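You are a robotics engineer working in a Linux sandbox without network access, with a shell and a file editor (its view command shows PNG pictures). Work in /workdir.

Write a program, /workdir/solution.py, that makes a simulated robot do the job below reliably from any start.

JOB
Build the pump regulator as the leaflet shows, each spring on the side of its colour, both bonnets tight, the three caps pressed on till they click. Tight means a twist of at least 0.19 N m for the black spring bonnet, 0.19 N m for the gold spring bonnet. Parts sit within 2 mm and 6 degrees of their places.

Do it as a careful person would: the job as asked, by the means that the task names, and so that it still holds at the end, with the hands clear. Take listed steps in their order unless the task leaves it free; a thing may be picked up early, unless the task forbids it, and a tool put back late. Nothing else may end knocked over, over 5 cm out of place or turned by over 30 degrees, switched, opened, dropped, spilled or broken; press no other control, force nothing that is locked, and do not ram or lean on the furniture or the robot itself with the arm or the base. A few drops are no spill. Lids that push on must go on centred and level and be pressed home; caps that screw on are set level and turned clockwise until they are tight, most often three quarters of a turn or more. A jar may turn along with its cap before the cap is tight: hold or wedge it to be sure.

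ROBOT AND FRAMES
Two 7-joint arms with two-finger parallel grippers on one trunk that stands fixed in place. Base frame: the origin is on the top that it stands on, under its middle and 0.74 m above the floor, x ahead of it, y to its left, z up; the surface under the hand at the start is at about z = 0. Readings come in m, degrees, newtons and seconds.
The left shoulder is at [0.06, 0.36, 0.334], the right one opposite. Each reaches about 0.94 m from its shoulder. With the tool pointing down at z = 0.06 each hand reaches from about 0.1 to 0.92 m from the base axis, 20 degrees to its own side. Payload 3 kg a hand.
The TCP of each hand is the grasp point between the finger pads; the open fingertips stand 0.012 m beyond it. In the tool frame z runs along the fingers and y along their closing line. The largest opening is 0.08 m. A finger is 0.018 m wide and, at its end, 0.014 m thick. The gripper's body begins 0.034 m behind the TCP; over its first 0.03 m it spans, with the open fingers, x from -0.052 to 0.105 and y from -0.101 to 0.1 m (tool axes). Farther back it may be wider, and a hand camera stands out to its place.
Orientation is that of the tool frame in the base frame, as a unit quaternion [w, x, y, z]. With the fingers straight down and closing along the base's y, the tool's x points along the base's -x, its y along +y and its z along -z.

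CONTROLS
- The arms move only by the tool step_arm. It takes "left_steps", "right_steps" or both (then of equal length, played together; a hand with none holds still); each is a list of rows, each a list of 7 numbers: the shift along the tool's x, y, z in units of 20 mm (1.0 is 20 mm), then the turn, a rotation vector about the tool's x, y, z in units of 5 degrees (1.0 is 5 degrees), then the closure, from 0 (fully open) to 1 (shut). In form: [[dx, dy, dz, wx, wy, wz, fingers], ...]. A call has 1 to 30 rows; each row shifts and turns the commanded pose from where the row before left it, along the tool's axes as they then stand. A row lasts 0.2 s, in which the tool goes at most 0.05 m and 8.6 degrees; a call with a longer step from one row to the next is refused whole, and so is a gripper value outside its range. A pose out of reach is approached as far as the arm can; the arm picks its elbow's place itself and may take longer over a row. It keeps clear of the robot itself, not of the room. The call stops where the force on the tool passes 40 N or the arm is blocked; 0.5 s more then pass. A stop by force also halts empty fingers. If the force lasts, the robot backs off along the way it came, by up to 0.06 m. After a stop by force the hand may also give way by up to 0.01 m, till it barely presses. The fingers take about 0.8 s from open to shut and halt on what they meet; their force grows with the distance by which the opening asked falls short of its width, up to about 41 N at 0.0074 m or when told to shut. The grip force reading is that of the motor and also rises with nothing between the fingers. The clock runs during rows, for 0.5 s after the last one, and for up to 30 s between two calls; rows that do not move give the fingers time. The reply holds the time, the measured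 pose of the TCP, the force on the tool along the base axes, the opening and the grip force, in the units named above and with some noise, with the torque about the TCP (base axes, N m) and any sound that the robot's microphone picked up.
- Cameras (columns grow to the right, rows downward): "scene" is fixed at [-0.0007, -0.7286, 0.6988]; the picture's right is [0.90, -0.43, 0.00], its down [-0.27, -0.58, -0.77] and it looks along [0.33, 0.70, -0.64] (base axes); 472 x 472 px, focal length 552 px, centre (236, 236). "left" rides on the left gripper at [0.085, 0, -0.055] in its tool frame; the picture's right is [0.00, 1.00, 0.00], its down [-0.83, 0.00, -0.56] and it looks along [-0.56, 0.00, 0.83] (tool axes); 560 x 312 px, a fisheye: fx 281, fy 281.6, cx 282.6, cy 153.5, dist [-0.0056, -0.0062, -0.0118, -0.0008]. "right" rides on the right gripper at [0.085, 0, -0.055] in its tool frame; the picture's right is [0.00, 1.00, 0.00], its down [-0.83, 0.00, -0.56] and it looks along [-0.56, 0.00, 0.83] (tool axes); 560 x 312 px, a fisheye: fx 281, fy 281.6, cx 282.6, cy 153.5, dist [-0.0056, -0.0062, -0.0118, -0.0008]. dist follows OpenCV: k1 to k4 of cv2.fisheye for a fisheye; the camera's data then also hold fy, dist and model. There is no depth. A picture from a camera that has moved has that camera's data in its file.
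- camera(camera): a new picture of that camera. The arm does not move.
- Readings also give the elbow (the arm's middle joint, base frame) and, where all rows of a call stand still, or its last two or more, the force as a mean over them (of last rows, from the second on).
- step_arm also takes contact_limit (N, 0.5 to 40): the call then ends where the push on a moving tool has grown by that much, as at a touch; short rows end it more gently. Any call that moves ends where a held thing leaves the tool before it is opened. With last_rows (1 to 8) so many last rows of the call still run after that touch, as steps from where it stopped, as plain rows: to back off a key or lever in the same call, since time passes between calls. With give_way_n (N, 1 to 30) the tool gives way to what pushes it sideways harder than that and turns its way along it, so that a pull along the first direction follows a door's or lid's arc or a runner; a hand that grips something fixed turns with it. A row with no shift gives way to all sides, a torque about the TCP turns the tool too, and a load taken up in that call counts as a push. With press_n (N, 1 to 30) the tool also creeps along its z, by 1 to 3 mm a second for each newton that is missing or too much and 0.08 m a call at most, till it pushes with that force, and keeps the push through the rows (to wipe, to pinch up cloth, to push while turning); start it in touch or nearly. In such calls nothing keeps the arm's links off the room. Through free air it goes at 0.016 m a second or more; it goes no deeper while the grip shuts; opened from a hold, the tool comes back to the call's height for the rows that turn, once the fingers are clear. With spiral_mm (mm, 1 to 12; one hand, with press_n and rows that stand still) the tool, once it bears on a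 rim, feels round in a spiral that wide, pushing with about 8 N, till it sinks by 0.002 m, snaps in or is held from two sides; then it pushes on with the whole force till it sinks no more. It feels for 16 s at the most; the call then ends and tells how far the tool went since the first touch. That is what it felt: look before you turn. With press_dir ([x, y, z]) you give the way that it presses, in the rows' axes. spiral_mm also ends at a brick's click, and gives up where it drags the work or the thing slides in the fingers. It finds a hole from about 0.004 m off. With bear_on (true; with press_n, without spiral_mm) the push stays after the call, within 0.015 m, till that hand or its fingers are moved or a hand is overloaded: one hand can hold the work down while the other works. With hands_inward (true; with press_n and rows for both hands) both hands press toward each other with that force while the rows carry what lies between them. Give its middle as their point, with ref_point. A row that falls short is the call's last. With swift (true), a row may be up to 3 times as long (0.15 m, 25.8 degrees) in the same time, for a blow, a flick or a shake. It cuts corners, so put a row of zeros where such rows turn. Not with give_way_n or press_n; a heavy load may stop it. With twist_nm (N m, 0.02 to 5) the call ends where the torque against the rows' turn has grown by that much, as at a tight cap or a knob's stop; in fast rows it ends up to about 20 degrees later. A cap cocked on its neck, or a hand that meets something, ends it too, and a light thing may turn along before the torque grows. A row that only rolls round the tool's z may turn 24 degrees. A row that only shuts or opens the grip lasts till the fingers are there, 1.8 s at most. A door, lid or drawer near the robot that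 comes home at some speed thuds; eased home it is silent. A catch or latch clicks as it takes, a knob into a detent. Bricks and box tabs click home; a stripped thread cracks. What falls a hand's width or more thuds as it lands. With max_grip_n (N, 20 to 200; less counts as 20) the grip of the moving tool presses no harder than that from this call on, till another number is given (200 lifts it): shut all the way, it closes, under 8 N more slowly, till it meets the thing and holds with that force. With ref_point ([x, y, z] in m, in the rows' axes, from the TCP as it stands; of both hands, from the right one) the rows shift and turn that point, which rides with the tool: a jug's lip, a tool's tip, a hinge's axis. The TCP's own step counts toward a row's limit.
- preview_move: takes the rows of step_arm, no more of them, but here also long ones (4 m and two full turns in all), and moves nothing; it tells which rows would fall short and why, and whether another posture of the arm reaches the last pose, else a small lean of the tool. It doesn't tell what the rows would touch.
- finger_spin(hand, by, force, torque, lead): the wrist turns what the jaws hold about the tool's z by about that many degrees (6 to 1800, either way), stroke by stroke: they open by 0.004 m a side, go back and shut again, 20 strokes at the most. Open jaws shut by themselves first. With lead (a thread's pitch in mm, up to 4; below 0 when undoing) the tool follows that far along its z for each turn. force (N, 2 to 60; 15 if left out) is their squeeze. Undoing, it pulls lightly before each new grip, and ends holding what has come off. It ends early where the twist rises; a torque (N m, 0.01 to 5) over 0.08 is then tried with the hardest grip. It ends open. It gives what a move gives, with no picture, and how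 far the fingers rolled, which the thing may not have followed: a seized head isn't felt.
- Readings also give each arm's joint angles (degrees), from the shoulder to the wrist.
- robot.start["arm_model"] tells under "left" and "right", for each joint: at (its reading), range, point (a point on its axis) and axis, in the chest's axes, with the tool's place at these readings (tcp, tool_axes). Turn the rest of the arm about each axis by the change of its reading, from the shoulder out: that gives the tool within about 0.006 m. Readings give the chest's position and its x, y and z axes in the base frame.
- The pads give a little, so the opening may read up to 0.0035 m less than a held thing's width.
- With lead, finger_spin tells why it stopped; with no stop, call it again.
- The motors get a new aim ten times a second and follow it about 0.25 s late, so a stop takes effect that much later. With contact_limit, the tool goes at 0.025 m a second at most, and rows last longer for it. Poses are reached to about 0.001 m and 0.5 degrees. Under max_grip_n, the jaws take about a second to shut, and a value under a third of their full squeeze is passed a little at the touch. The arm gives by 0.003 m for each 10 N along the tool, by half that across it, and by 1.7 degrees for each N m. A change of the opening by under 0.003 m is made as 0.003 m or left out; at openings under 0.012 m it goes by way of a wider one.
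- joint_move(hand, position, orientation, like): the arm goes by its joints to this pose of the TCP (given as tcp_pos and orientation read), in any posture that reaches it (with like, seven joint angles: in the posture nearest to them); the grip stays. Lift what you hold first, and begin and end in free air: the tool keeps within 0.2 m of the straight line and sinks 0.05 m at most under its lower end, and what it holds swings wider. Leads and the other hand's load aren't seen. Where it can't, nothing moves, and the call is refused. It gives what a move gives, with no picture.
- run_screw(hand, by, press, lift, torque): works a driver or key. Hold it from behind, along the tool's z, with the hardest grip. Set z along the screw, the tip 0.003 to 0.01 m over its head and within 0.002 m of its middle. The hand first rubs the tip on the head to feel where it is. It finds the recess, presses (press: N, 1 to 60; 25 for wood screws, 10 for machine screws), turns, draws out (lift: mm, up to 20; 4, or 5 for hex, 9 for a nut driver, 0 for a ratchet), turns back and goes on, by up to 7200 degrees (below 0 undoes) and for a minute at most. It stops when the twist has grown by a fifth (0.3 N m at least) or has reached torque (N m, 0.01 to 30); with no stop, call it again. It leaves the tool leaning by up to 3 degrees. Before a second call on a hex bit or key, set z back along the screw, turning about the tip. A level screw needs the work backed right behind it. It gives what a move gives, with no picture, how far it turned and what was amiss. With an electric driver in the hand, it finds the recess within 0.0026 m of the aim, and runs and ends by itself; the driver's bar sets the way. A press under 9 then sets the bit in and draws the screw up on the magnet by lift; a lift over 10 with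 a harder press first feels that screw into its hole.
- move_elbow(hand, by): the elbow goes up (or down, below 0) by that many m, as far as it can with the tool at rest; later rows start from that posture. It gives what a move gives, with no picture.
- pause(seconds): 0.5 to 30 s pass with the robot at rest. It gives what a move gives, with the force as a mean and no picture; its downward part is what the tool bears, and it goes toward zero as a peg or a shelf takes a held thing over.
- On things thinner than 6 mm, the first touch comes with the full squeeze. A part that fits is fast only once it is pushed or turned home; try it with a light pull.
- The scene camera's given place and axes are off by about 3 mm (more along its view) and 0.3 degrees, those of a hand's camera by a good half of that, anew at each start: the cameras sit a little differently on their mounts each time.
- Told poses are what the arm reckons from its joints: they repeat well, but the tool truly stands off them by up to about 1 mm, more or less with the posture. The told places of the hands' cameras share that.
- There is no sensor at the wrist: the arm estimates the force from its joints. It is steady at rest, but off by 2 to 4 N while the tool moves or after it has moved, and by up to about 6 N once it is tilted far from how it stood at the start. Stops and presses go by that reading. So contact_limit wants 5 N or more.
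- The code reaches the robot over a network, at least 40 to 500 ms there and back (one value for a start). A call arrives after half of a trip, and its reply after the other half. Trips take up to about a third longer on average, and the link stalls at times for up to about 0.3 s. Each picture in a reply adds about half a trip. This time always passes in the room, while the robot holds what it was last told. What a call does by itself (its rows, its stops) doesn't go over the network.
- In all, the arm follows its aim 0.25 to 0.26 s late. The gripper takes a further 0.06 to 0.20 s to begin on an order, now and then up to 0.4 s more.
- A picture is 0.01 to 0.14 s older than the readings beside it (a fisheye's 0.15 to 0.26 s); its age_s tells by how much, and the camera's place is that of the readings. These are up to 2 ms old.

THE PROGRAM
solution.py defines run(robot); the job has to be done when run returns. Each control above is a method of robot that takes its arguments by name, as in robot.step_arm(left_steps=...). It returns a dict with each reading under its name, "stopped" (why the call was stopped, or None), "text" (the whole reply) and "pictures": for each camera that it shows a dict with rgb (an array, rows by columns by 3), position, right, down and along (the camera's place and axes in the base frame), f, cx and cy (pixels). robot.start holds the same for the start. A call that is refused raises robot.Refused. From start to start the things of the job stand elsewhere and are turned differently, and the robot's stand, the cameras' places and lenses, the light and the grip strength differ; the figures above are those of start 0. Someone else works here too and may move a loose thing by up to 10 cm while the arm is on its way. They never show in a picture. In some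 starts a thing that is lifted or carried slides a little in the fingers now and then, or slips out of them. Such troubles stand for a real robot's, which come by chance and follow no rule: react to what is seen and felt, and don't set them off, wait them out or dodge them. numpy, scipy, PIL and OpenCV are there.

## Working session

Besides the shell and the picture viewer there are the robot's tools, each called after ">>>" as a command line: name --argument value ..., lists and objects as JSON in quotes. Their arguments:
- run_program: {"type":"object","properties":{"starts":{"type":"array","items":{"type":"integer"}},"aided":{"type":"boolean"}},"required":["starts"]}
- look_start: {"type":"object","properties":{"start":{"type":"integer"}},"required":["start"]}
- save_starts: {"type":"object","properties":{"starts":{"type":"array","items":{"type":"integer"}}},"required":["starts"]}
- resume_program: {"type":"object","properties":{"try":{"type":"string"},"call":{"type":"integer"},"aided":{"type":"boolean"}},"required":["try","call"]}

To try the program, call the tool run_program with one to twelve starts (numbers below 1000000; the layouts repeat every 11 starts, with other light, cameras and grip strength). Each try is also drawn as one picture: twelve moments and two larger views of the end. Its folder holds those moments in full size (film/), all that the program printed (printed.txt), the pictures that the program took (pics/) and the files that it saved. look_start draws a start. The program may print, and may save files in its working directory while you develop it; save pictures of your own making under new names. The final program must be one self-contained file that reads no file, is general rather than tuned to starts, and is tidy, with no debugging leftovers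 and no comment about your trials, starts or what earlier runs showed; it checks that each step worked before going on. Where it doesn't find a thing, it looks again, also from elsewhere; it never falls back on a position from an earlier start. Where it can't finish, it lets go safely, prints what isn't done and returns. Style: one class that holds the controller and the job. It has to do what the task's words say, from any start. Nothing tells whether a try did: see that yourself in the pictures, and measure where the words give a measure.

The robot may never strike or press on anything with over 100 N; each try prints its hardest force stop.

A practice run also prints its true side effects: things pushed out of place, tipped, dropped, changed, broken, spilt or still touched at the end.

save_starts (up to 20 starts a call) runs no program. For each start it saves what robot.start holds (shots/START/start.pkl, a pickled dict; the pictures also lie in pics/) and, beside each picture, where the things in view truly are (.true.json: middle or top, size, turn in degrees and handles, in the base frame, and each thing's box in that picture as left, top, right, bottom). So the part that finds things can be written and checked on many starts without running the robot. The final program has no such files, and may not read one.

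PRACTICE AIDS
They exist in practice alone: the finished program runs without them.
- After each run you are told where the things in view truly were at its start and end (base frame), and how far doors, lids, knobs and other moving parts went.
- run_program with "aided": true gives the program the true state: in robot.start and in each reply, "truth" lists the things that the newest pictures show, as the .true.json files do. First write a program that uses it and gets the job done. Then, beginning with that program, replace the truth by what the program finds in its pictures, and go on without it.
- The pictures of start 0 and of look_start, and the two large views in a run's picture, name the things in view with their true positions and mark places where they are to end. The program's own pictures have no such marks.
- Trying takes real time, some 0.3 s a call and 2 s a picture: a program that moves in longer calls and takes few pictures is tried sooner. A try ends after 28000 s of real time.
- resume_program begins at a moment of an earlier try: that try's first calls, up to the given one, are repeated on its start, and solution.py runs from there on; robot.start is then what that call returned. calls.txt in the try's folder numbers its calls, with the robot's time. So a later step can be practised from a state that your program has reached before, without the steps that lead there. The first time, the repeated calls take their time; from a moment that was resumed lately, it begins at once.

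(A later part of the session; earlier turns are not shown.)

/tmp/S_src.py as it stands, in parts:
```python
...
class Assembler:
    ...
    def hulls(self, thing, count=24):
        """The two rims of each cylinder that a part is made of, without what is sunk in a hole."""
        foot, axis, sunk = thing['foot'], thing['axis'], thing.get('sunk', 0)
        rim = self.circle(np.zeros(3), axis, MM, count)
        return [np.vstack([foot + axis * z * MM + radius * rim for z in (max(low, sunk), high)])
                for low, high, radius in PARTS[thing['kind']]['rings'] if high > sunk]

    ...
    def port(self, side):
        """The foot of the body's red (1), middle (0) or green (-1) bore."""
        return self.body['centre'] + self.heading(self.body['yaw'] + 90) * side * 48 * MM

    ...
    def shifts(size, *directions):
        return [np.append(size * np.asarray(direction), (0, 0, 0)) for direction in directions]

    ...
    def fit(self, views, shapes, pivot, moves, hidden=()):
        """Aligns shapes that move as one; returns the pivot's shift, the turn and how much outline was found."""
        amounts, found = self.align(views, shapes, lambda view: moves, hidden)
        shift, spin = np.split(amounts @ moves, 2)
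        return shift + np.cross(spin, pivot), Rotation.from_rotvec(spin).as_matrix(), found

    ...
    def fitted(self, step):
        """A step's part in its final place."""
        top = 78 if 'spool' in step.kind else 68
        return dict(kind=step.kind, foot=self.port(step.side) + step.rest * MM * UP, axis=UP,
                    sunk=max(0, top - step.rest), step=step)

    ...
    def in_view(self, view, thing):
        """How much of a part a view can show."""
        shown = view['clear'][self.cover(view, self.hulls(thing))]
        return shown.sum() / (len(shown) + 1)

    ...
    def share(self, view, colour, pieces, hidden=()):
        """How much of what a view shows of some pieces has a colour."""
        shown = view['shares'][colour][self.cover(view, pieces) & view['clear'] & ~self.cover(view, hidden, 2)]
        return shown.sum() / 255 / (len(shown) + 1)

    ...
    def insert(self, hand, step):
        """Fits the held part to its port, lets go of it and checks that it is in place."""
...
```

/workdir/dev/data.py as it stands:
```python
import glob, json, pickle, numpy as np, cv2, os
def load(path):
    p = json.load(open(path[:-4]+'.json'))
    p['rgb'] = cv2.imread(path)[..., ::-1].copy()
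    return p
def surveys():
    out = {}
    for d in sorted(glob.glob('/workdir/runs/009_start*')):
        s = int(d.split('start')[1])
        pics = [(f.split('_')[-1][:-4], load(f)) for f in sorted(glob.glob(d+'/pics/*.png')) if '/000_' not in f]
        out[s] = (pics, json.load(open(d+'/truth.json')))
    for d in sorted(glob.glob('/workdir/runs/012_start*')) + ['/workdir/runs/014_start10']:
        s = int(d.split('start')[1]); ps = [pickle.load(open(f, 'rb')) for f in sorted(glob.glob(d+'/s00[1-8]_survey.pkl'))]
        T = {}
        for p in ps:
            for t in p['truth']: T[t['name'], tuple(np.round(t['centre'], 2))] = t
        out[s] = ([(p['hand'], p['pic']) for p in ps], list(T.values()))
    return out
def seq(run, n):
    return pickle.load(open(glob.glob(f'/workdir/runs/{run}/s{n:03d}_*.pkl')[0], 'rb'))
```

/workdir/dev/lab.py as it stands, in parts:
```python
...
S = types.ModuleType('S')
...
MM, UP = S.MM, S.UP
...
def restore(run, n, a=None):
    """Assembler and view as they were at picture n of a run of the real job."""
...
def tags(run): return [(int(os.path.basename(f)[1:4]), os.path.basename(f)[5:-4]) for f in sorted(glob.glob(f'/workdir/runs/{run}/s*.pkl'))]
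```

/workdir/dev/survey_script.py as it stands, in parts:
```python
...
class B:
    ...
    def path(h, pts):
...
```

```bash
cd /workdir && ls runs | tail -12; cat dev/st.sh dev/lg.sh; cat /tmp/t4.py; cat dev/lab.py; grep -h "spin" runs/030_*54*/log.txt runs/030_*52*/log.txt | cut -c1-260
```

```text
028_start50
029_start49
030_start52
030_start53
030_start54
030_start55
030_start56
030_start57
030_start58
030_start60
031_start57
032_start52
#!/bin/bash
# one step's log: dev/st.sh run from to [lines] [width] [exclude]
sed -e 's/np.float64//g; s/np.float32//g' /workdir/runs/$1/log.txt | awk -v a="===== $2" -v b="===== $3" '$0 ~ a {f=1} $0 ~ b {f=0} f' | grep -v -E "${6:-blob|holes|^chosen|arrived 0.028|^swing}" | head -${4:-70} | cut -c1-${5:-175}
#!/bin/bash
# compact log view: dev/lg.sh run [from-pattern] [lines]
sed -e 's/np.float64//g; s/np.float32//g' /workdir/runs/$1/log.txt | grep -v -E '^travel|^chosen|^  try|\[pic' | awk -v p="$2" 'p=="" || $0 ~ p {f=1} f' | head -${3:-60} | cut -c1-${4:-190}
import sys; sys.path.insert(0,'/workdir/dev')
from lab import *
import collections
res=collections.defaultdict(list)
for run in ['028_start45','028_start48','028_start50','030_start52','030_start54','030_start56','030_start57','030_start60']:
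    a=None
    for n,tag in tags(run):
        if tag not in('insert','look_round','present'): continue
        a,v=restore(run,n,a)
        done=[tuple(t['step']) for t in a.things if 'step' in t]
        for step in S.STEPS:
            if 'spool' not in step.kind: continue
            seat=[s for s in S.STEPS if s.kind=='spring seat' and s.side==step.side][0]
            if tuple(seat) in done or (a.held and np.linalg.norm((v['at']-a.port(step.side))[:2])<0.03): continue
            if np.linalg.norm((v['at']-a.port(step.side))[:2])>0.12: continue
            c=a.port(step.side)+0.078*UP
            px=a.project(v,np.stack([a.circle(c,UP,r*MM) for r in (4.5,10.3)]))
            ok=a.sample(v['clear'].astype(np.uint8),px).mean()
            g=a.sample(v['rgb'],px).max(2)
            if ok>0.7: res[tuple(step) in done,step.kind].append((round(float(np.median(g[0])/np.median(g[1])),2),tag[:4],run[-2:],n))
for k,r in res.items(): print(k,sorted(r)[:5],sorted(r)[-5:],len(r))
import sys, os, glob, pickle, types, time, numpy as np, cv2
sys.path.insert(0, '/workdir/dev')
from data import *
from scipy.spatial.transform import Rotation
cwd = os.getcwd(); os.chdir('/tmp')
S = types.ModuleType('S')
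_src = ''.join(open(f).read() for f in sorted(glob.glob('/workdir/src/[0-9]*.py')))
open('/tmp/S_src.py', 'w').write(_src)
exec(compile(_src, '/tmp/S_src.py', 'exec'), S.__dict__)
os.chdir(cwd)
MM, UP = S.MM, S.UP
class Fake:
    def __init__(s, n=0): s.start = pickle.load(open(f'/workdir/shots/{n % 11}/start.pkl', 'rb'))
def fresh(n=0): return S.Assembler(Fake(n))
def tool_of(pic):
    C = np.array([pic['right'], pic['down'], pic['along']]).T
    a = np.radians(34.1); M = np.array([[0, 1, 0], [-np.cos(a), 0, -np.sin(a)], [-np.sin(a), 0, np.cos(a)]]).T
    R = Rotation.from_matrix(C @ M.T).as_matrix()
    return np.array(pic['position']) - R @ [0.085, 0, -0.055], R
def mkview(a, hand, pic, now=None):
    if now is None:
        at, R = tool_of(pic); q = Rotation.from_matrix(R).as_quat()
        now = dict(a.now); now[hand + '_tcp_pos'] = at; now[hand + '_orientation'] = [q[3], *q[:3]]; now[hand + '_grip_width'] = 0.08
        other = 'left' if hand == 'right' else 'right'
        now[hand + '_joint angles'] = np.degrees(a.inverse(hand, at[None], R[None])[0][0])
        now[other + '_joint angles'] = np.degrees(a.inverse(other, np.array([[0.25, S.SIDE[other] * 0.76, 0.38]]), a.frame(np.array([0.0])))[0][0])
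    a.now = now
    return a.view(hand, pic)
def sview(a, run, n):
    p = seq(run, n); v = mkview(a, p['hand'], p['pic'], p['now']); v['truth'] = p['truth']; v['tag'] = p['tag']; v['now'] = p['now']
    return v
PAL = dict(grey=(200, 200, 200), brass=(40, 120, 200), yellow=(0, 255, 255), red=(0, 0, 255), green=(0, 200, 0), blue=(255, 80, 0))
def bgr(a, v): return v['rgb'][..., ::-1].copy()
def classes(v):
    im = sum(v['shares'][c][..., None] * np.array(p, np.float32) / 255 for c, p in PAL.items())
    im[~v['clear']] = im[~v['clear']] * 0.4 + (60, 0, 60); im[v['robot']] = im[v['robot']] * 0.5 + (0, 40, 0)
    return im.clip(0, 255).astype(np.uint8)
def draw(a, v, im, pieces, col=(255, 0, 255), sc=1, off=(0, 0)):
    pts, _ = a.rim_points(v, pieces)
    for p in (a.project(v, pts) - off + 0.5) * sc - 0.5:
        if abs(p).max() < 1e4: cv2.circle(im, tuple(np.round(p * 4).astype(int).tolist()), 3, col, -1, cv2.LINE_AA, 2)
def crop(a, v, centre, half, sc, shapes=(), text=''):
    c = np.round(a.project(v, centre)).astype(int); im = cv2.copyMakeBorder(bgr(a, v), 400, 400, 400, 400, cv2.BORDER_CONSTANT)
    c = np.clip(c, -200, [1000, 600]); o = c - half
    im = cv2.resize(im[400 + o[1]:400 + o[1] + 2 * half, 400 + o[0]:400 + o[0] + 2 * half], None, fx=sc, fy=sc, interpolation=cv2.INTER_CUBIC)
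    for pieces, col in shapes: draw(a, v, im, pieces, col, sc, o)
    im = cv2.rotate(im, cv2.ROTATE_180); cv2.putText(im, text, (2, 12), 0, 0.42, (255, 255, 255), 1)
    return im
def sheet(ims, cols, path='/tmp/a.png'):
    H = max(i.shape[0] for i in ims); W = max(i.shape[1] for i in ims)
    out = np.zeros(((len(ims) + cols - 1) // cols * H, cols * W, 3), np.uint8)
    for k, im in enumerate(ims): out[k // cols * H:k // cols * H + im.shape[0], k % cols * W:k % cols * W + im.shape[1]] = im
    cv2.imwrite(path, out)

def run18(s):
    a = fresh(s); vs = []; T = {}
    for n in range(1, 29):
        try: v = sview(a, f'018_start{s}', n)
        except Exception: break
        v['n'] = (n - 1) % 14; vs.append(v)
        for t in v['truth']: T[t['name'], tuple(np.round(t['centre'], 2))] = t
    y = [t for t in T.values() if t['name'] == 'right spool carrier'][0]['centre'][1] - 0.24
    return a, vs, list(T.values()), np.array([0.32, round(y, 2), 0])

def restore(run, n, a=None):
    """Assembler and view as they were at picture n of a run of the real job."""
    p = seq(run, n); s = int(run.split('start')[1])
    if a is None: a = fresh(s)
    st = p['state']
    for h in st['cameras']:
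        a.cameras[h] = {**({'lens': a.cameras[h]['lens']} if 'lens' in a.cameras[h] else {}), **st['cameras'][h]}
    for k in ('things', 'carriers', 'body', 'leaflet', 'held'): setattr(a, k, st[k])
    a.active = p['hand']
    v = mkview(a, p['hand'], p['pic'], p['now']); v['truth'] = p['truth']; v['tag'] = p['tag']; v['n'] = n
    return a, v
def tags(run): return [(int(os.path.basename(f)[1:4]), os.path.basename(f)[5:-4]) for f in sorted(glob.glob(f'/workdir/runs/{run}/s*.pkl'))]
   spin 681.0 [0.3183 0.1272 0.1335] F [ 1.3 -0.2  1.8] T [0.25, 0.14, -0.01] w 0.054 0.2 None t 926.3
   spin 720.0 [0.3192 0.1282 0.1318] F [-0.3 -1.3  1. ] T [0.27, -0.07, 0.08] w 0.054 0.1 None t 988.5
   spin 21.0 [0.319  0.1282 0.1315] F [ 0.5 -1.1  2.1] T [0.23, 0.19, -0.02] w 0.054 0.0 the twist at the wrist rose to the torque asked for t 1002.2
   spin 111.0 [0.3201 0.0345 0.1392] F [-6.4  7.4 22.6] T [0.22, -0.12, 0.04] w 0.0381 35.5 the force on the tool passed its limit at 53 N (the readings are from after the stop); the commanded pose is now the measured one t 1085.2
   spin 0.0 [0.3201 0.0345 0.1391] F [ 1.6 -4.9 -6.5] T [0.09, -0.22, 0.08] w 0.0381 35.4 the force on the tool passed its limit at 60 N (the readings are from after the stop); the commanded pose is now the measured one t 1087.2
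   spin 0.0 [0.3201 0.0345 0.1392] F [ 2.6 -2.7 -0.4] T [0.26, -0.24, 0.01] w 0.0381 35.7 the force on the tool passed its limit at 48 N (the readings are from after the stop); the commanded pose is now the measured one t 1088.3
   spin 0.0 [0.3201 0.0345 0.1392] F [ 2.3 -2.6  2.3] T [0.27, -0.17, 0.03] w 0.0381 36.7 the force on the tool passed its limit at 48 N (the readings are from after the stop); the commanded pose is now the measured one t 1089.5
   spin 0.0 [0.3201 0.0346 0.1392] F [ 5.3 -6.7 -7.8] T [0.34, -0.08, 0.07] w 0.0381 36.1 the force on the tool passed its limit at 57 N (the readings are from after the stop); the commanded pose is now the measured one t 1090.8
   spin 0.0 [0.3201 0.0345 0.1391] F [ 1.9 -4.6 -3.7] T [0.3, -0.18, 0.07] w 0.0381 36.3 the force on the tool passed its limit at 50 N (the readings are from after the stop); the commanded pose is now the measured one t 1091.5
   spin 720.0 [0.3196 0.0778 0.1348] F [-0.5 -0.3  1. ] T [0.2, 0.06, -0.04] w 0.0539 0.1 None t 755.9
   spin 676.0 [0.3195 0.0785 0.1316] F [-0.1 -0.2 -0.5] T [0.13, -0.1, -0.11] w 0.053 0.1 the twist at the wrist rose to the torque asked for t 816.1
   spin 720.0 [ 0.3203 -0.018   0.1353] F [-0.4 -0.8  1.6] T [0.24, -0.05, 0.03] w 0.0583 0.1 None t 1018.5
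   spin 40.0 [ 0.3199 -0.0184  0.1349] F [1.5 1.2 1.7] T [0.03, 0.16, 0.08] w 0.0383 30.0 the force on the tool passed its limit at 75 N (the readings are from after the stop); the commanded pose is now the measured one t 1029.3
   spin 672.0 [ 0.319  -0.0188  0.1317] F [ 0.3 -1.8  0. ] T [0.25, 0.03, 0.03] w 0.059 0.1 the twist at the wrist rose to the torque asked for t 1079.3
```

```bash
cd /workdir && tail -32 runs/030_*58*/log.txt | cut -c1-240; cat dev/ranks.py; python3 -c "
import pickle
s=pickle.load(open('shots/0/start.pkl','rb'));print(s['arm_model']['left']['range'])"
```

```text
   preview 8 left hand would fall short: row 1 (row 1: the arm would meet the other arm; short by 0.013 m and 0.0 degrees; another posture of t
  try 6.6 left [ 0.3498 -0.0701  0.015 ] [30. 10.  0.] 0.0358 (np.float64(0.016), np.float64(0.0), 13, 19)
   preview 14 left hand would fall short: row 1 (row 1: the arm would meet the other arm; short by 0.013 m and 0.0 degrees; another posture of t
  try 6.7 left [ 0.3498 -0.1749  0.015 ] [330.  10.   0.] 0.0358 (np.float64(0.016), np.float64(0.2), 48, 15)
   preview 11 left hand would fall short: row 1 (row 1: the arm would meet the other arm; short by 0.013 m and 0.0 degrees; another posture of t
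  try 6.7 left [ 0.3502 -0.0699  0.015 ] [210.  10.   0.] 0.0358 (np.float64(0.016), np.float64(0.0), 42, 21)
   preview 9 left hand would fall short: row 1 (row 1: the arm would meet the other arm; short by 0.013 m and 0.0 degrees; another posture of t
  try 6.7 left [ 0.1748 -0.1749  0.015 ] [330.  10.   0.] 0.0358 (np.float64(0.011), np.float64(0.8), 43, 11)
   preview 12 left hand would fall short: row 1 (row 1: the arm would meet the other arm; short by 0.013 m and 0.0 degrees; another posture of t
  try 6.7 left [ 0.1402 -0.1399  0.015 ] [210.  10.   0.] 0.0358 (np.float64(0.011), np.float64(0.5), 37, 13)
   preview 6 left hand would fall short: row 1 (row 1: the arm would meet the other arm; short by 0.013 m and 0.0 degrees; another posture of t
  try 6.7 left [ 0.1402 -0.07    0.015 ] [180.  10.   0.] 0.0358 (np.float64(0.011), np.float64(0.2), 27, 15)
   preview 8 left hand would fall short: row 1 (row 1: the arm would meet the other arm; short by 0.013 m and 0.0 degrees; another posture of t
  try 6.8 left [ 0.35   -0.1748  0.015 ] [270.  10.   0.] 0.0358 (np.float64(0.016), np.float64(0.3), 47, 14)
   preview 8 left hand would fall short: row 1 (row 1: the arm would meet the other arm; short by 0.013 m and 0.0 degrees; another posture of t
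  try 6.8 left [ 0.14   -0.2098  0.015 ] [270.  10.   0.] 0.0358 (np.float64(0.016), np.float64(1.3), 41, 8)
   preview 9 left hand would fall short: row 1 (row 1: the arm would meet the other arm; short by 0.013 m and 0.0 degrees; another posture of t
  try 6.8 left [ 0.1401 -0.1748  0.015 ] [240.  10.   0.] 0.0358 (np.float64(0.016), np.float64(1.2), 40, 9)
   preview 7 left hand would fall short: row 1 (row 1: the arm would meet the other arm; short by 0.013 m and 0.0 degrees; another posture of t
  try 6.9 left [ 0.1402 -0.1751  0.015 ] [150.  10.   0.] 0.0358 (np.float64(0.007), np.float64(0.0), 50, 31)
   preview 6 left hand would fall short: row 1, 5, 6 (row 1: the arm would meet the other arm; short by 0.017 m and 0.0 degrees; no clear postu
  try 6.9 left [ 0.3498 -0.175   0.015 ] [ 0. 10.  0.] 0.0358 (np.float64(0.016), np.float64(0.0), 43, 22)
   preview 13 left hand would fall short: row 1 (row 1: the arm would meet the other arm; short by 0.013 m and 0.0 degrees; another posture of t
  try 6.9 left [ 0.3501 -0.1748  0.015 ] [240.  10.   0.] 0.0358 (np.float64(0.016), np.float64(0.0), 54, 21)
   preview 8 left hand would fall short: row 1 (row 1: the arm would meet the other arm; short by 0.013 m and 0.0 degrees; another posture of t
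   preview 20 left hand would fall short: row 1 (row 1: the arm would meet the other arm; short by 0.014 m and 0.0 degrees; another posture of t
   preview 9 left hand would fall short: row 1, 2, 3, 4, 5, 6, 7 (row 1: the arm would meet the other arm; short by 0.045 m and 0.0 degrees; an
   preview 9 left hand would fall short: row 1, 2, 3, 4, 5, 6, 7 (row 1: the arm would meet the other arm; short by 0.045 m and 0.0 degrees; an
   preview 9 left hand would fall short: row 1, 2, 3, 4, 5, 6, 7 (row 1: the arm would meet the other arm; short by 0.045 m and 0.0 degrees; no
   preview 9 left hand would fall short: row 1, 2, 3, 4, 5, 6, 7 (row 1: the arm would meet the other arm; short by 0.045 m and 0.0 degrees; an
   preview 9 left hand would fall short: row 1, 2, 3, 4, 5, 6, 7, 8 (row 1: the arm would meet the other arm; short by 0.045 m and 0.0 degrees;
END 548.8
import sys,itertools; sys.path.insert(0,'/workdir/dev')
from lab import *
ORDER=[s.kind for s in S.STEPS]
W=pickle.load(open('/workdir/dev/worlds.pkl','rb'))
def world(L):
    a=fresh(L); a.__dict__.update(pickle.loads(pickle.dumps(W[L]))); return a
if __name__=='__main__':
  for L in range(11):
    a=world(L); out=[]
    t0=time.time()
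    todo=sorted(a.things,key=lambda t:ORDER.index(t['kind']))
    for t in todo:
        r=list(itertools.islice(a.rank(a.grasp_options(t),a.relief(t)),1))
        if not r:
            keep=a.things; a.things=[t]; r=list(itertools.islice(a.rank(a.grasp_options(t),a.relief(t)),1)); a.things=keep
            out.append(f"\n     {t['kind']}: {'BLOCKED' if r else 'NONE'} {a.middle(t)} body {a.body['centre'][1]:.2f}")
        elif r[0][0]>9 or np.linalg.norm(t['foot'])<0.13: out.append(f"\n     {t['kind']} {a.middle(t)[:2].round(3)}: {r[0][0]:.1f} {r[0][1][0]} {np.round(r[0][2][2])} own {r[0][2][0]:.1f} {S.OWN[r[0][1],id(r[0][2])]};".replace('np.float64',''))
        a.things=[x for x in a.things if x is not t]
    print(L,round(time.time()-t0,1),*out)
[[-164.0, 164.0], [-99.0, 99.0], [-164.0, 164.0], [6.0, 174.0], [-164.0, 164.0], [-33.0, 179.0], [-209.0, 119.0]]
```

```bash
cd /workdir && grep -n -v -E "preview|^  try" runs/030_start58/log.txt | tail -32 | cut -c1-220; cat runs/030_start58/printed.txt | head; grep -n "travel\|elbow" runs/030_start54/log.txt | tail -3 | cut -c1-220
```

```text
253:chosen after 0
254:travel left [ 0.2158 -0.177   0.14  ] [-120.    0.    0.] top 0.36 miss 0.0036 None [40.0, 22.1, 34.0, 125.0, -19.7, 38.4, -32.5]
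255:  [pic 45 look_round t=473.4]
256:   holes pressure spool []
257:   holes flow spool []
258:   blob brass [ 0.1648 -0.2549  0.    ] 0.89 [('spring seat', 'upright', 1925, np.float64(0.92), np.float64(0.92), 0.73), ('spring seat', 'inverted', 1562, np.float64(0.72), np.float64(0.93), 0.43), ('spring seat', '
259:   flip 0.73 0.43
260:         truth red tamper cap upright [0.3681 0.3113 0.009 ] err [ 0.1 -0.7  0. ] tilt 0 age 0
261:         truth red regulator spring upright [ 0.41   -0.0469  0.018 ] err [ 0.  -1.9  0. ] tilt 0 age 0
262:         truth green tamper cap upright [ 0.1942 -0.0913  0.009 ] err [-0.8 -1.3  0. ] tilt 0 age 0
263:         truth green regulator spring upright [0.1752 0.0683 0.018 ] err [-0.8 -0.7  0. ] tilt 0 age 0
264:         truth gold spring bonnet lying [0.0924 0.1783 0.0194] err [-1.6 -0.7  0.4] tilt 89 age 0
265:         truth spring seat upright [0.2274 0.1213 0.0075] err [-0.6 -0.7 -0.5] tilt 0 age 0
266:         truth black spring bonnet lying [ 0.4003 -0.236   0.0174] err [-0.7 -1.   0.4] tilt 89 age 0
267:         truth spring guide upright [0.479  0.2761 0.0105] err [ 1.  -1.9 -0.5] tilt 0 age 0
268:         truth spring guide upright [ 0.3231 -0.2902  0.0105] err [ 0.1 -1.2 -0.5] tilt 0 age 0
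269:         truth spring seat upright [ 0.1651 -0.2543  0.0075] err [ 0.1 -1.3 -0.5] tilt 0 age 0
285:chosen after 7
286:travel left [ 0.1651 -0.2543  0.0754] [-170.   10.    0.] top 0.14 miss 0.0024 None [39.6, 43.9, 40.4, 109.6, -27.9, 38.9, -74.8]
287:   elbow [60.5, 35.9, 18.5, 110.9, -1.4, 35.2, -91.8] 481.3
288:  [pic 46 view_from_above t=482.5]
289:   confirm spring seat fit 0.94 seen 0.95 edges 0.79 [-0.6  0.2  0. ]
290:         truth spring seat upright [ 0.1646 -0.2541  0.0075] err [-0.4 -1.1 -0.5] tilt 0 age 0
291:   flip 0.79 0.71
292:   arrived 0.028 [ 0.1 -0.1  0.3]
293:  [pic 47 pick t=486.0]
294:   confirm spring seat fit 0.96 seen 0.96 edges 0.79 [-0.1 -0.2  0. ]
295:         truth spring seat upright [ 0.1645 -0.2543  0.0075] err [-0.5 -1.3 -0.5] tilt 0 age 0
296:   flip 0.79 0.57
297:   arrived 0.0 [-0.1  0.2 -0.3]
298:   shut [ 0.1646 -0.2539  0.015 ] F [ 1.  -1.1  1.6] T [0.15, 0.18, 0.0] w 0.0198 44.1 None t 489.5
647:END 548.8
Not done (the left arm finds no way out): spring seat, spring seat, red regulator spring, green regulator spring, spring guide, spring guide, black spring bonnet, gold spring bonnet, red tamper cap, green tamper cap
The hand is not clear yet: the left arm finds no way out
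The hand is not clear yet: the left arm finds no way out
The hand is not clear yet: the left arm finds no way out
594:travel left [0.3186 0.033  0.2243] [-0. -0.  0.] top 0.224 miss 0.0012 None [159.1, 40.7, -106.8, 147.2, 47.4, 57.7, 17.2]
595:   elbow [163.7, 33.1, -110.7, 148.1, 39.8, 52.6, 22.6] 1067.9
607:travel left [0.44 0.44 0.36] [-0.  0.  0.] top 0.36 miss 0.0016 None [111.3, 45.5, -132.5, 141.3, 32.6, 75.8, -40.3]
```

```bash
cd /workdir && awk '$0 ~ /48[5-9]\.|49[0-9]\./' runs/030_start58/calls.txt | head -14 | cut -c1-260; sed -n 299,303p runs/030_start58/log.txt | cut -c1-330; ls runs/030_start58 | head -5
```

```text
283 486.0 s pause
284 486.2 s camera
285 488.2 s step_arm
286 489.5 s step_arm
287 491.5 s step_arm
288 491.8 s preview_move
289 492.0 s preview_move
290 492.2 s preview_move
291 492.4 s preview_move
292 492.6 s preview_move
293 492.8 s preview_move
294 493.0 s preview_move
295 493.2 s preview_move
296 493.3 s preview_move
  try 14.8 left [0.3199 0.1771 0.106 ] [40. 10.  0.] 0.0318 (np.float64(0.016), np.float64(0.0), 3, 17)
   preview 14 left hand would fall short: row 1 (row 1: the arm would meet the other arm; short by 0.011 m and 0.0 degrees; another posture of t
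  try 28.0 left [0.3201 0.1775 0.106 ] [-100.   10.    0.] 0.0318 (np.float64(0.016), np.float64(0.3), 2, 14)
   preview 14 left hand would fall short: row 1 (row 1: the arm would meet the other arm; short by 0.011 m and 0.0 degrees; another posture of t
  try 29.3 left [0.3202 0.1771 0.106 ] [120.  10.   0.] 0.0318 (np.float64(0.016), np.float64(0.0), 9, 30)
calls.txt
film
film.png
log.txt
pics
```

```bash
cd /workdir && cat > /tmp/t5.py <<'EOF'
import sys; sys.path.insert(0,'/workdir/dev')
from lab import *
import collections
res=collections.defaultdict(list)
for run in ['028_start45','028_start48','028_start50','030_start52','030_start54','030_start56','030_start57']:
    a=None
    for n,tag in tags(run):
        if tag not in('insert','look_round','present'): continue
        a,v=restore(run,n,a)
        done=[tuple(t['step']) for t in a.things if 'step' in t]
        for step in S.STEPS:
            if step.kind not in('spring guide','black spring bonnet'): continue
            mine=[s for s in S.STEPS if s.side==step.side]; k=mine.index(step)
            if tuple(mine[k-1]) not in done or tuple(mine[k+1]) in done: continue
            d=np.linalg.norm((v['at']-a.port(step.side))[:2])
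            if d>0.12 or (a.held and d<0.03): continue
            t=a.fitted(step)
            if step.fitting=='screwed' and tuple(step) not in done: t['foot'][2]+=0.006
            pieces=a.hulls(t,48)
            if a.in_view(v,t)<0.5: continue
            _,_,found=a.fit([v],[(pieces,'grey')],t['foot'],a.shifts(0.002,UP)+a.shifts(0.001,(1,0,0),(0,1,0)))
            res[tuple(step) in done,step.kind].append((round(found,2),round(float(a.share(v,'grey',pieces)),2),tag[:1],run[-2:]))
for k,r in res.items(): print(k,sorted(r)[:8],sorted(r)[-8:],len(r))
EOF
python3 /tmp/t5.py
```

```text
(False, 'spring guide') [(0.08, 0.0, 'p', '56'), (0.1, 0.0, 'i', '56'), (0.1, 0.07, 'i', '50'), (0.12, 0.0, 'p', '45'), (0.12, 0.1, 'p', '50'), (0.13, 0.0, 'p', '52'), (0.13, 0.04, 'i', '54'), (0.14, 0.0, 'i', '45')] [(0.21, 0.19, 'i', '56'), (0.21, 0.26, 'i', '57'), (0.21, 0.32, 'p', '56'), (0.22, 0.29, 'i', '56'), (0.23, 0.19, 'i', '50'), (0.24, 0.26, 'i', '45'), (0.25, 0.23, 'i', '57'), (0.25, 0.26, 'i', '52')] 42
(True, 'spring guide') [(0.48, 0.85, 'i', '57'), (0.48, 0.86, 'i', '56'), (0.49, 0.77, 'i', '52'), (0.49, 0.79, 'p', '52'), (0.49, 0.83, 'i', '56'), (0.5, 0.75, 'i', '57'), (0.5, 0.78, 'p', '45'), (0.51, 0.75, 'p', '57')] [(0.61, 0.79, 'p', '56'), (0.61, 0.84, 'i', '52'), (0.62, 0.79, 'p', '45'), (0.62, 0.8, 'i', '54'), (0.62, 0.82, 'i', '48'), (0.62, 0.83, 'i', '54'), (0.62, 0.84, 'i', '52'), (0.63, 0.84, 'i', '57')] 35
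(False, 'black spring bonnet') [(0.11, 0.32, 'p', '54'), (0.12, 0.36, 'i', '54'), (0.12, 0.4, 'p', '48'), (0.12, 0.42, 'p', '52'), (0.12, 0.48, 'i', '54'), (0.12, 0.53, 'p', '56'), (0.12, 0.56, 'i', '56'), (0.12, 0.58, 'i', '52')] [(0.14, 0.56, 'i', '45'), (0.14, 0.56, 'p', '45'), (0.15, 0.52, 'i', '48'), (0.15, 0.67, 'i', '45'), (0.16, 0.46, 'i', '52'), (0.18, 0.51, 'i', '50'), (0.2, 0.56, 'i', '57'), (0.21, 0.67, 'i', '56')] 21
(True, 'black spring bonnet') [(0.58, 0.99, 'p', '52'), (0.59, 0.98, 'p', '57'), (0.6, 0.98, 'p', '50'), (0.63, 0.98, 'p', '45'), (0.63, 0.98, 'p', '56'), (0.63, 0.99, 'p', '48'), (0.64, 0.98, 'p', '54')] [(0.58, 0.99, 'p', '52'), (0.59, 0.98, 'p', '57'), (0.6, 0.98, 'p', '50'), (0.63, 0.98, 'p', '45'), (0.63, 0.98, 'p', '56'), (0.63, 0.99, 'p', '48'), (0.64, 0.98, 'p', '54')] 7
```

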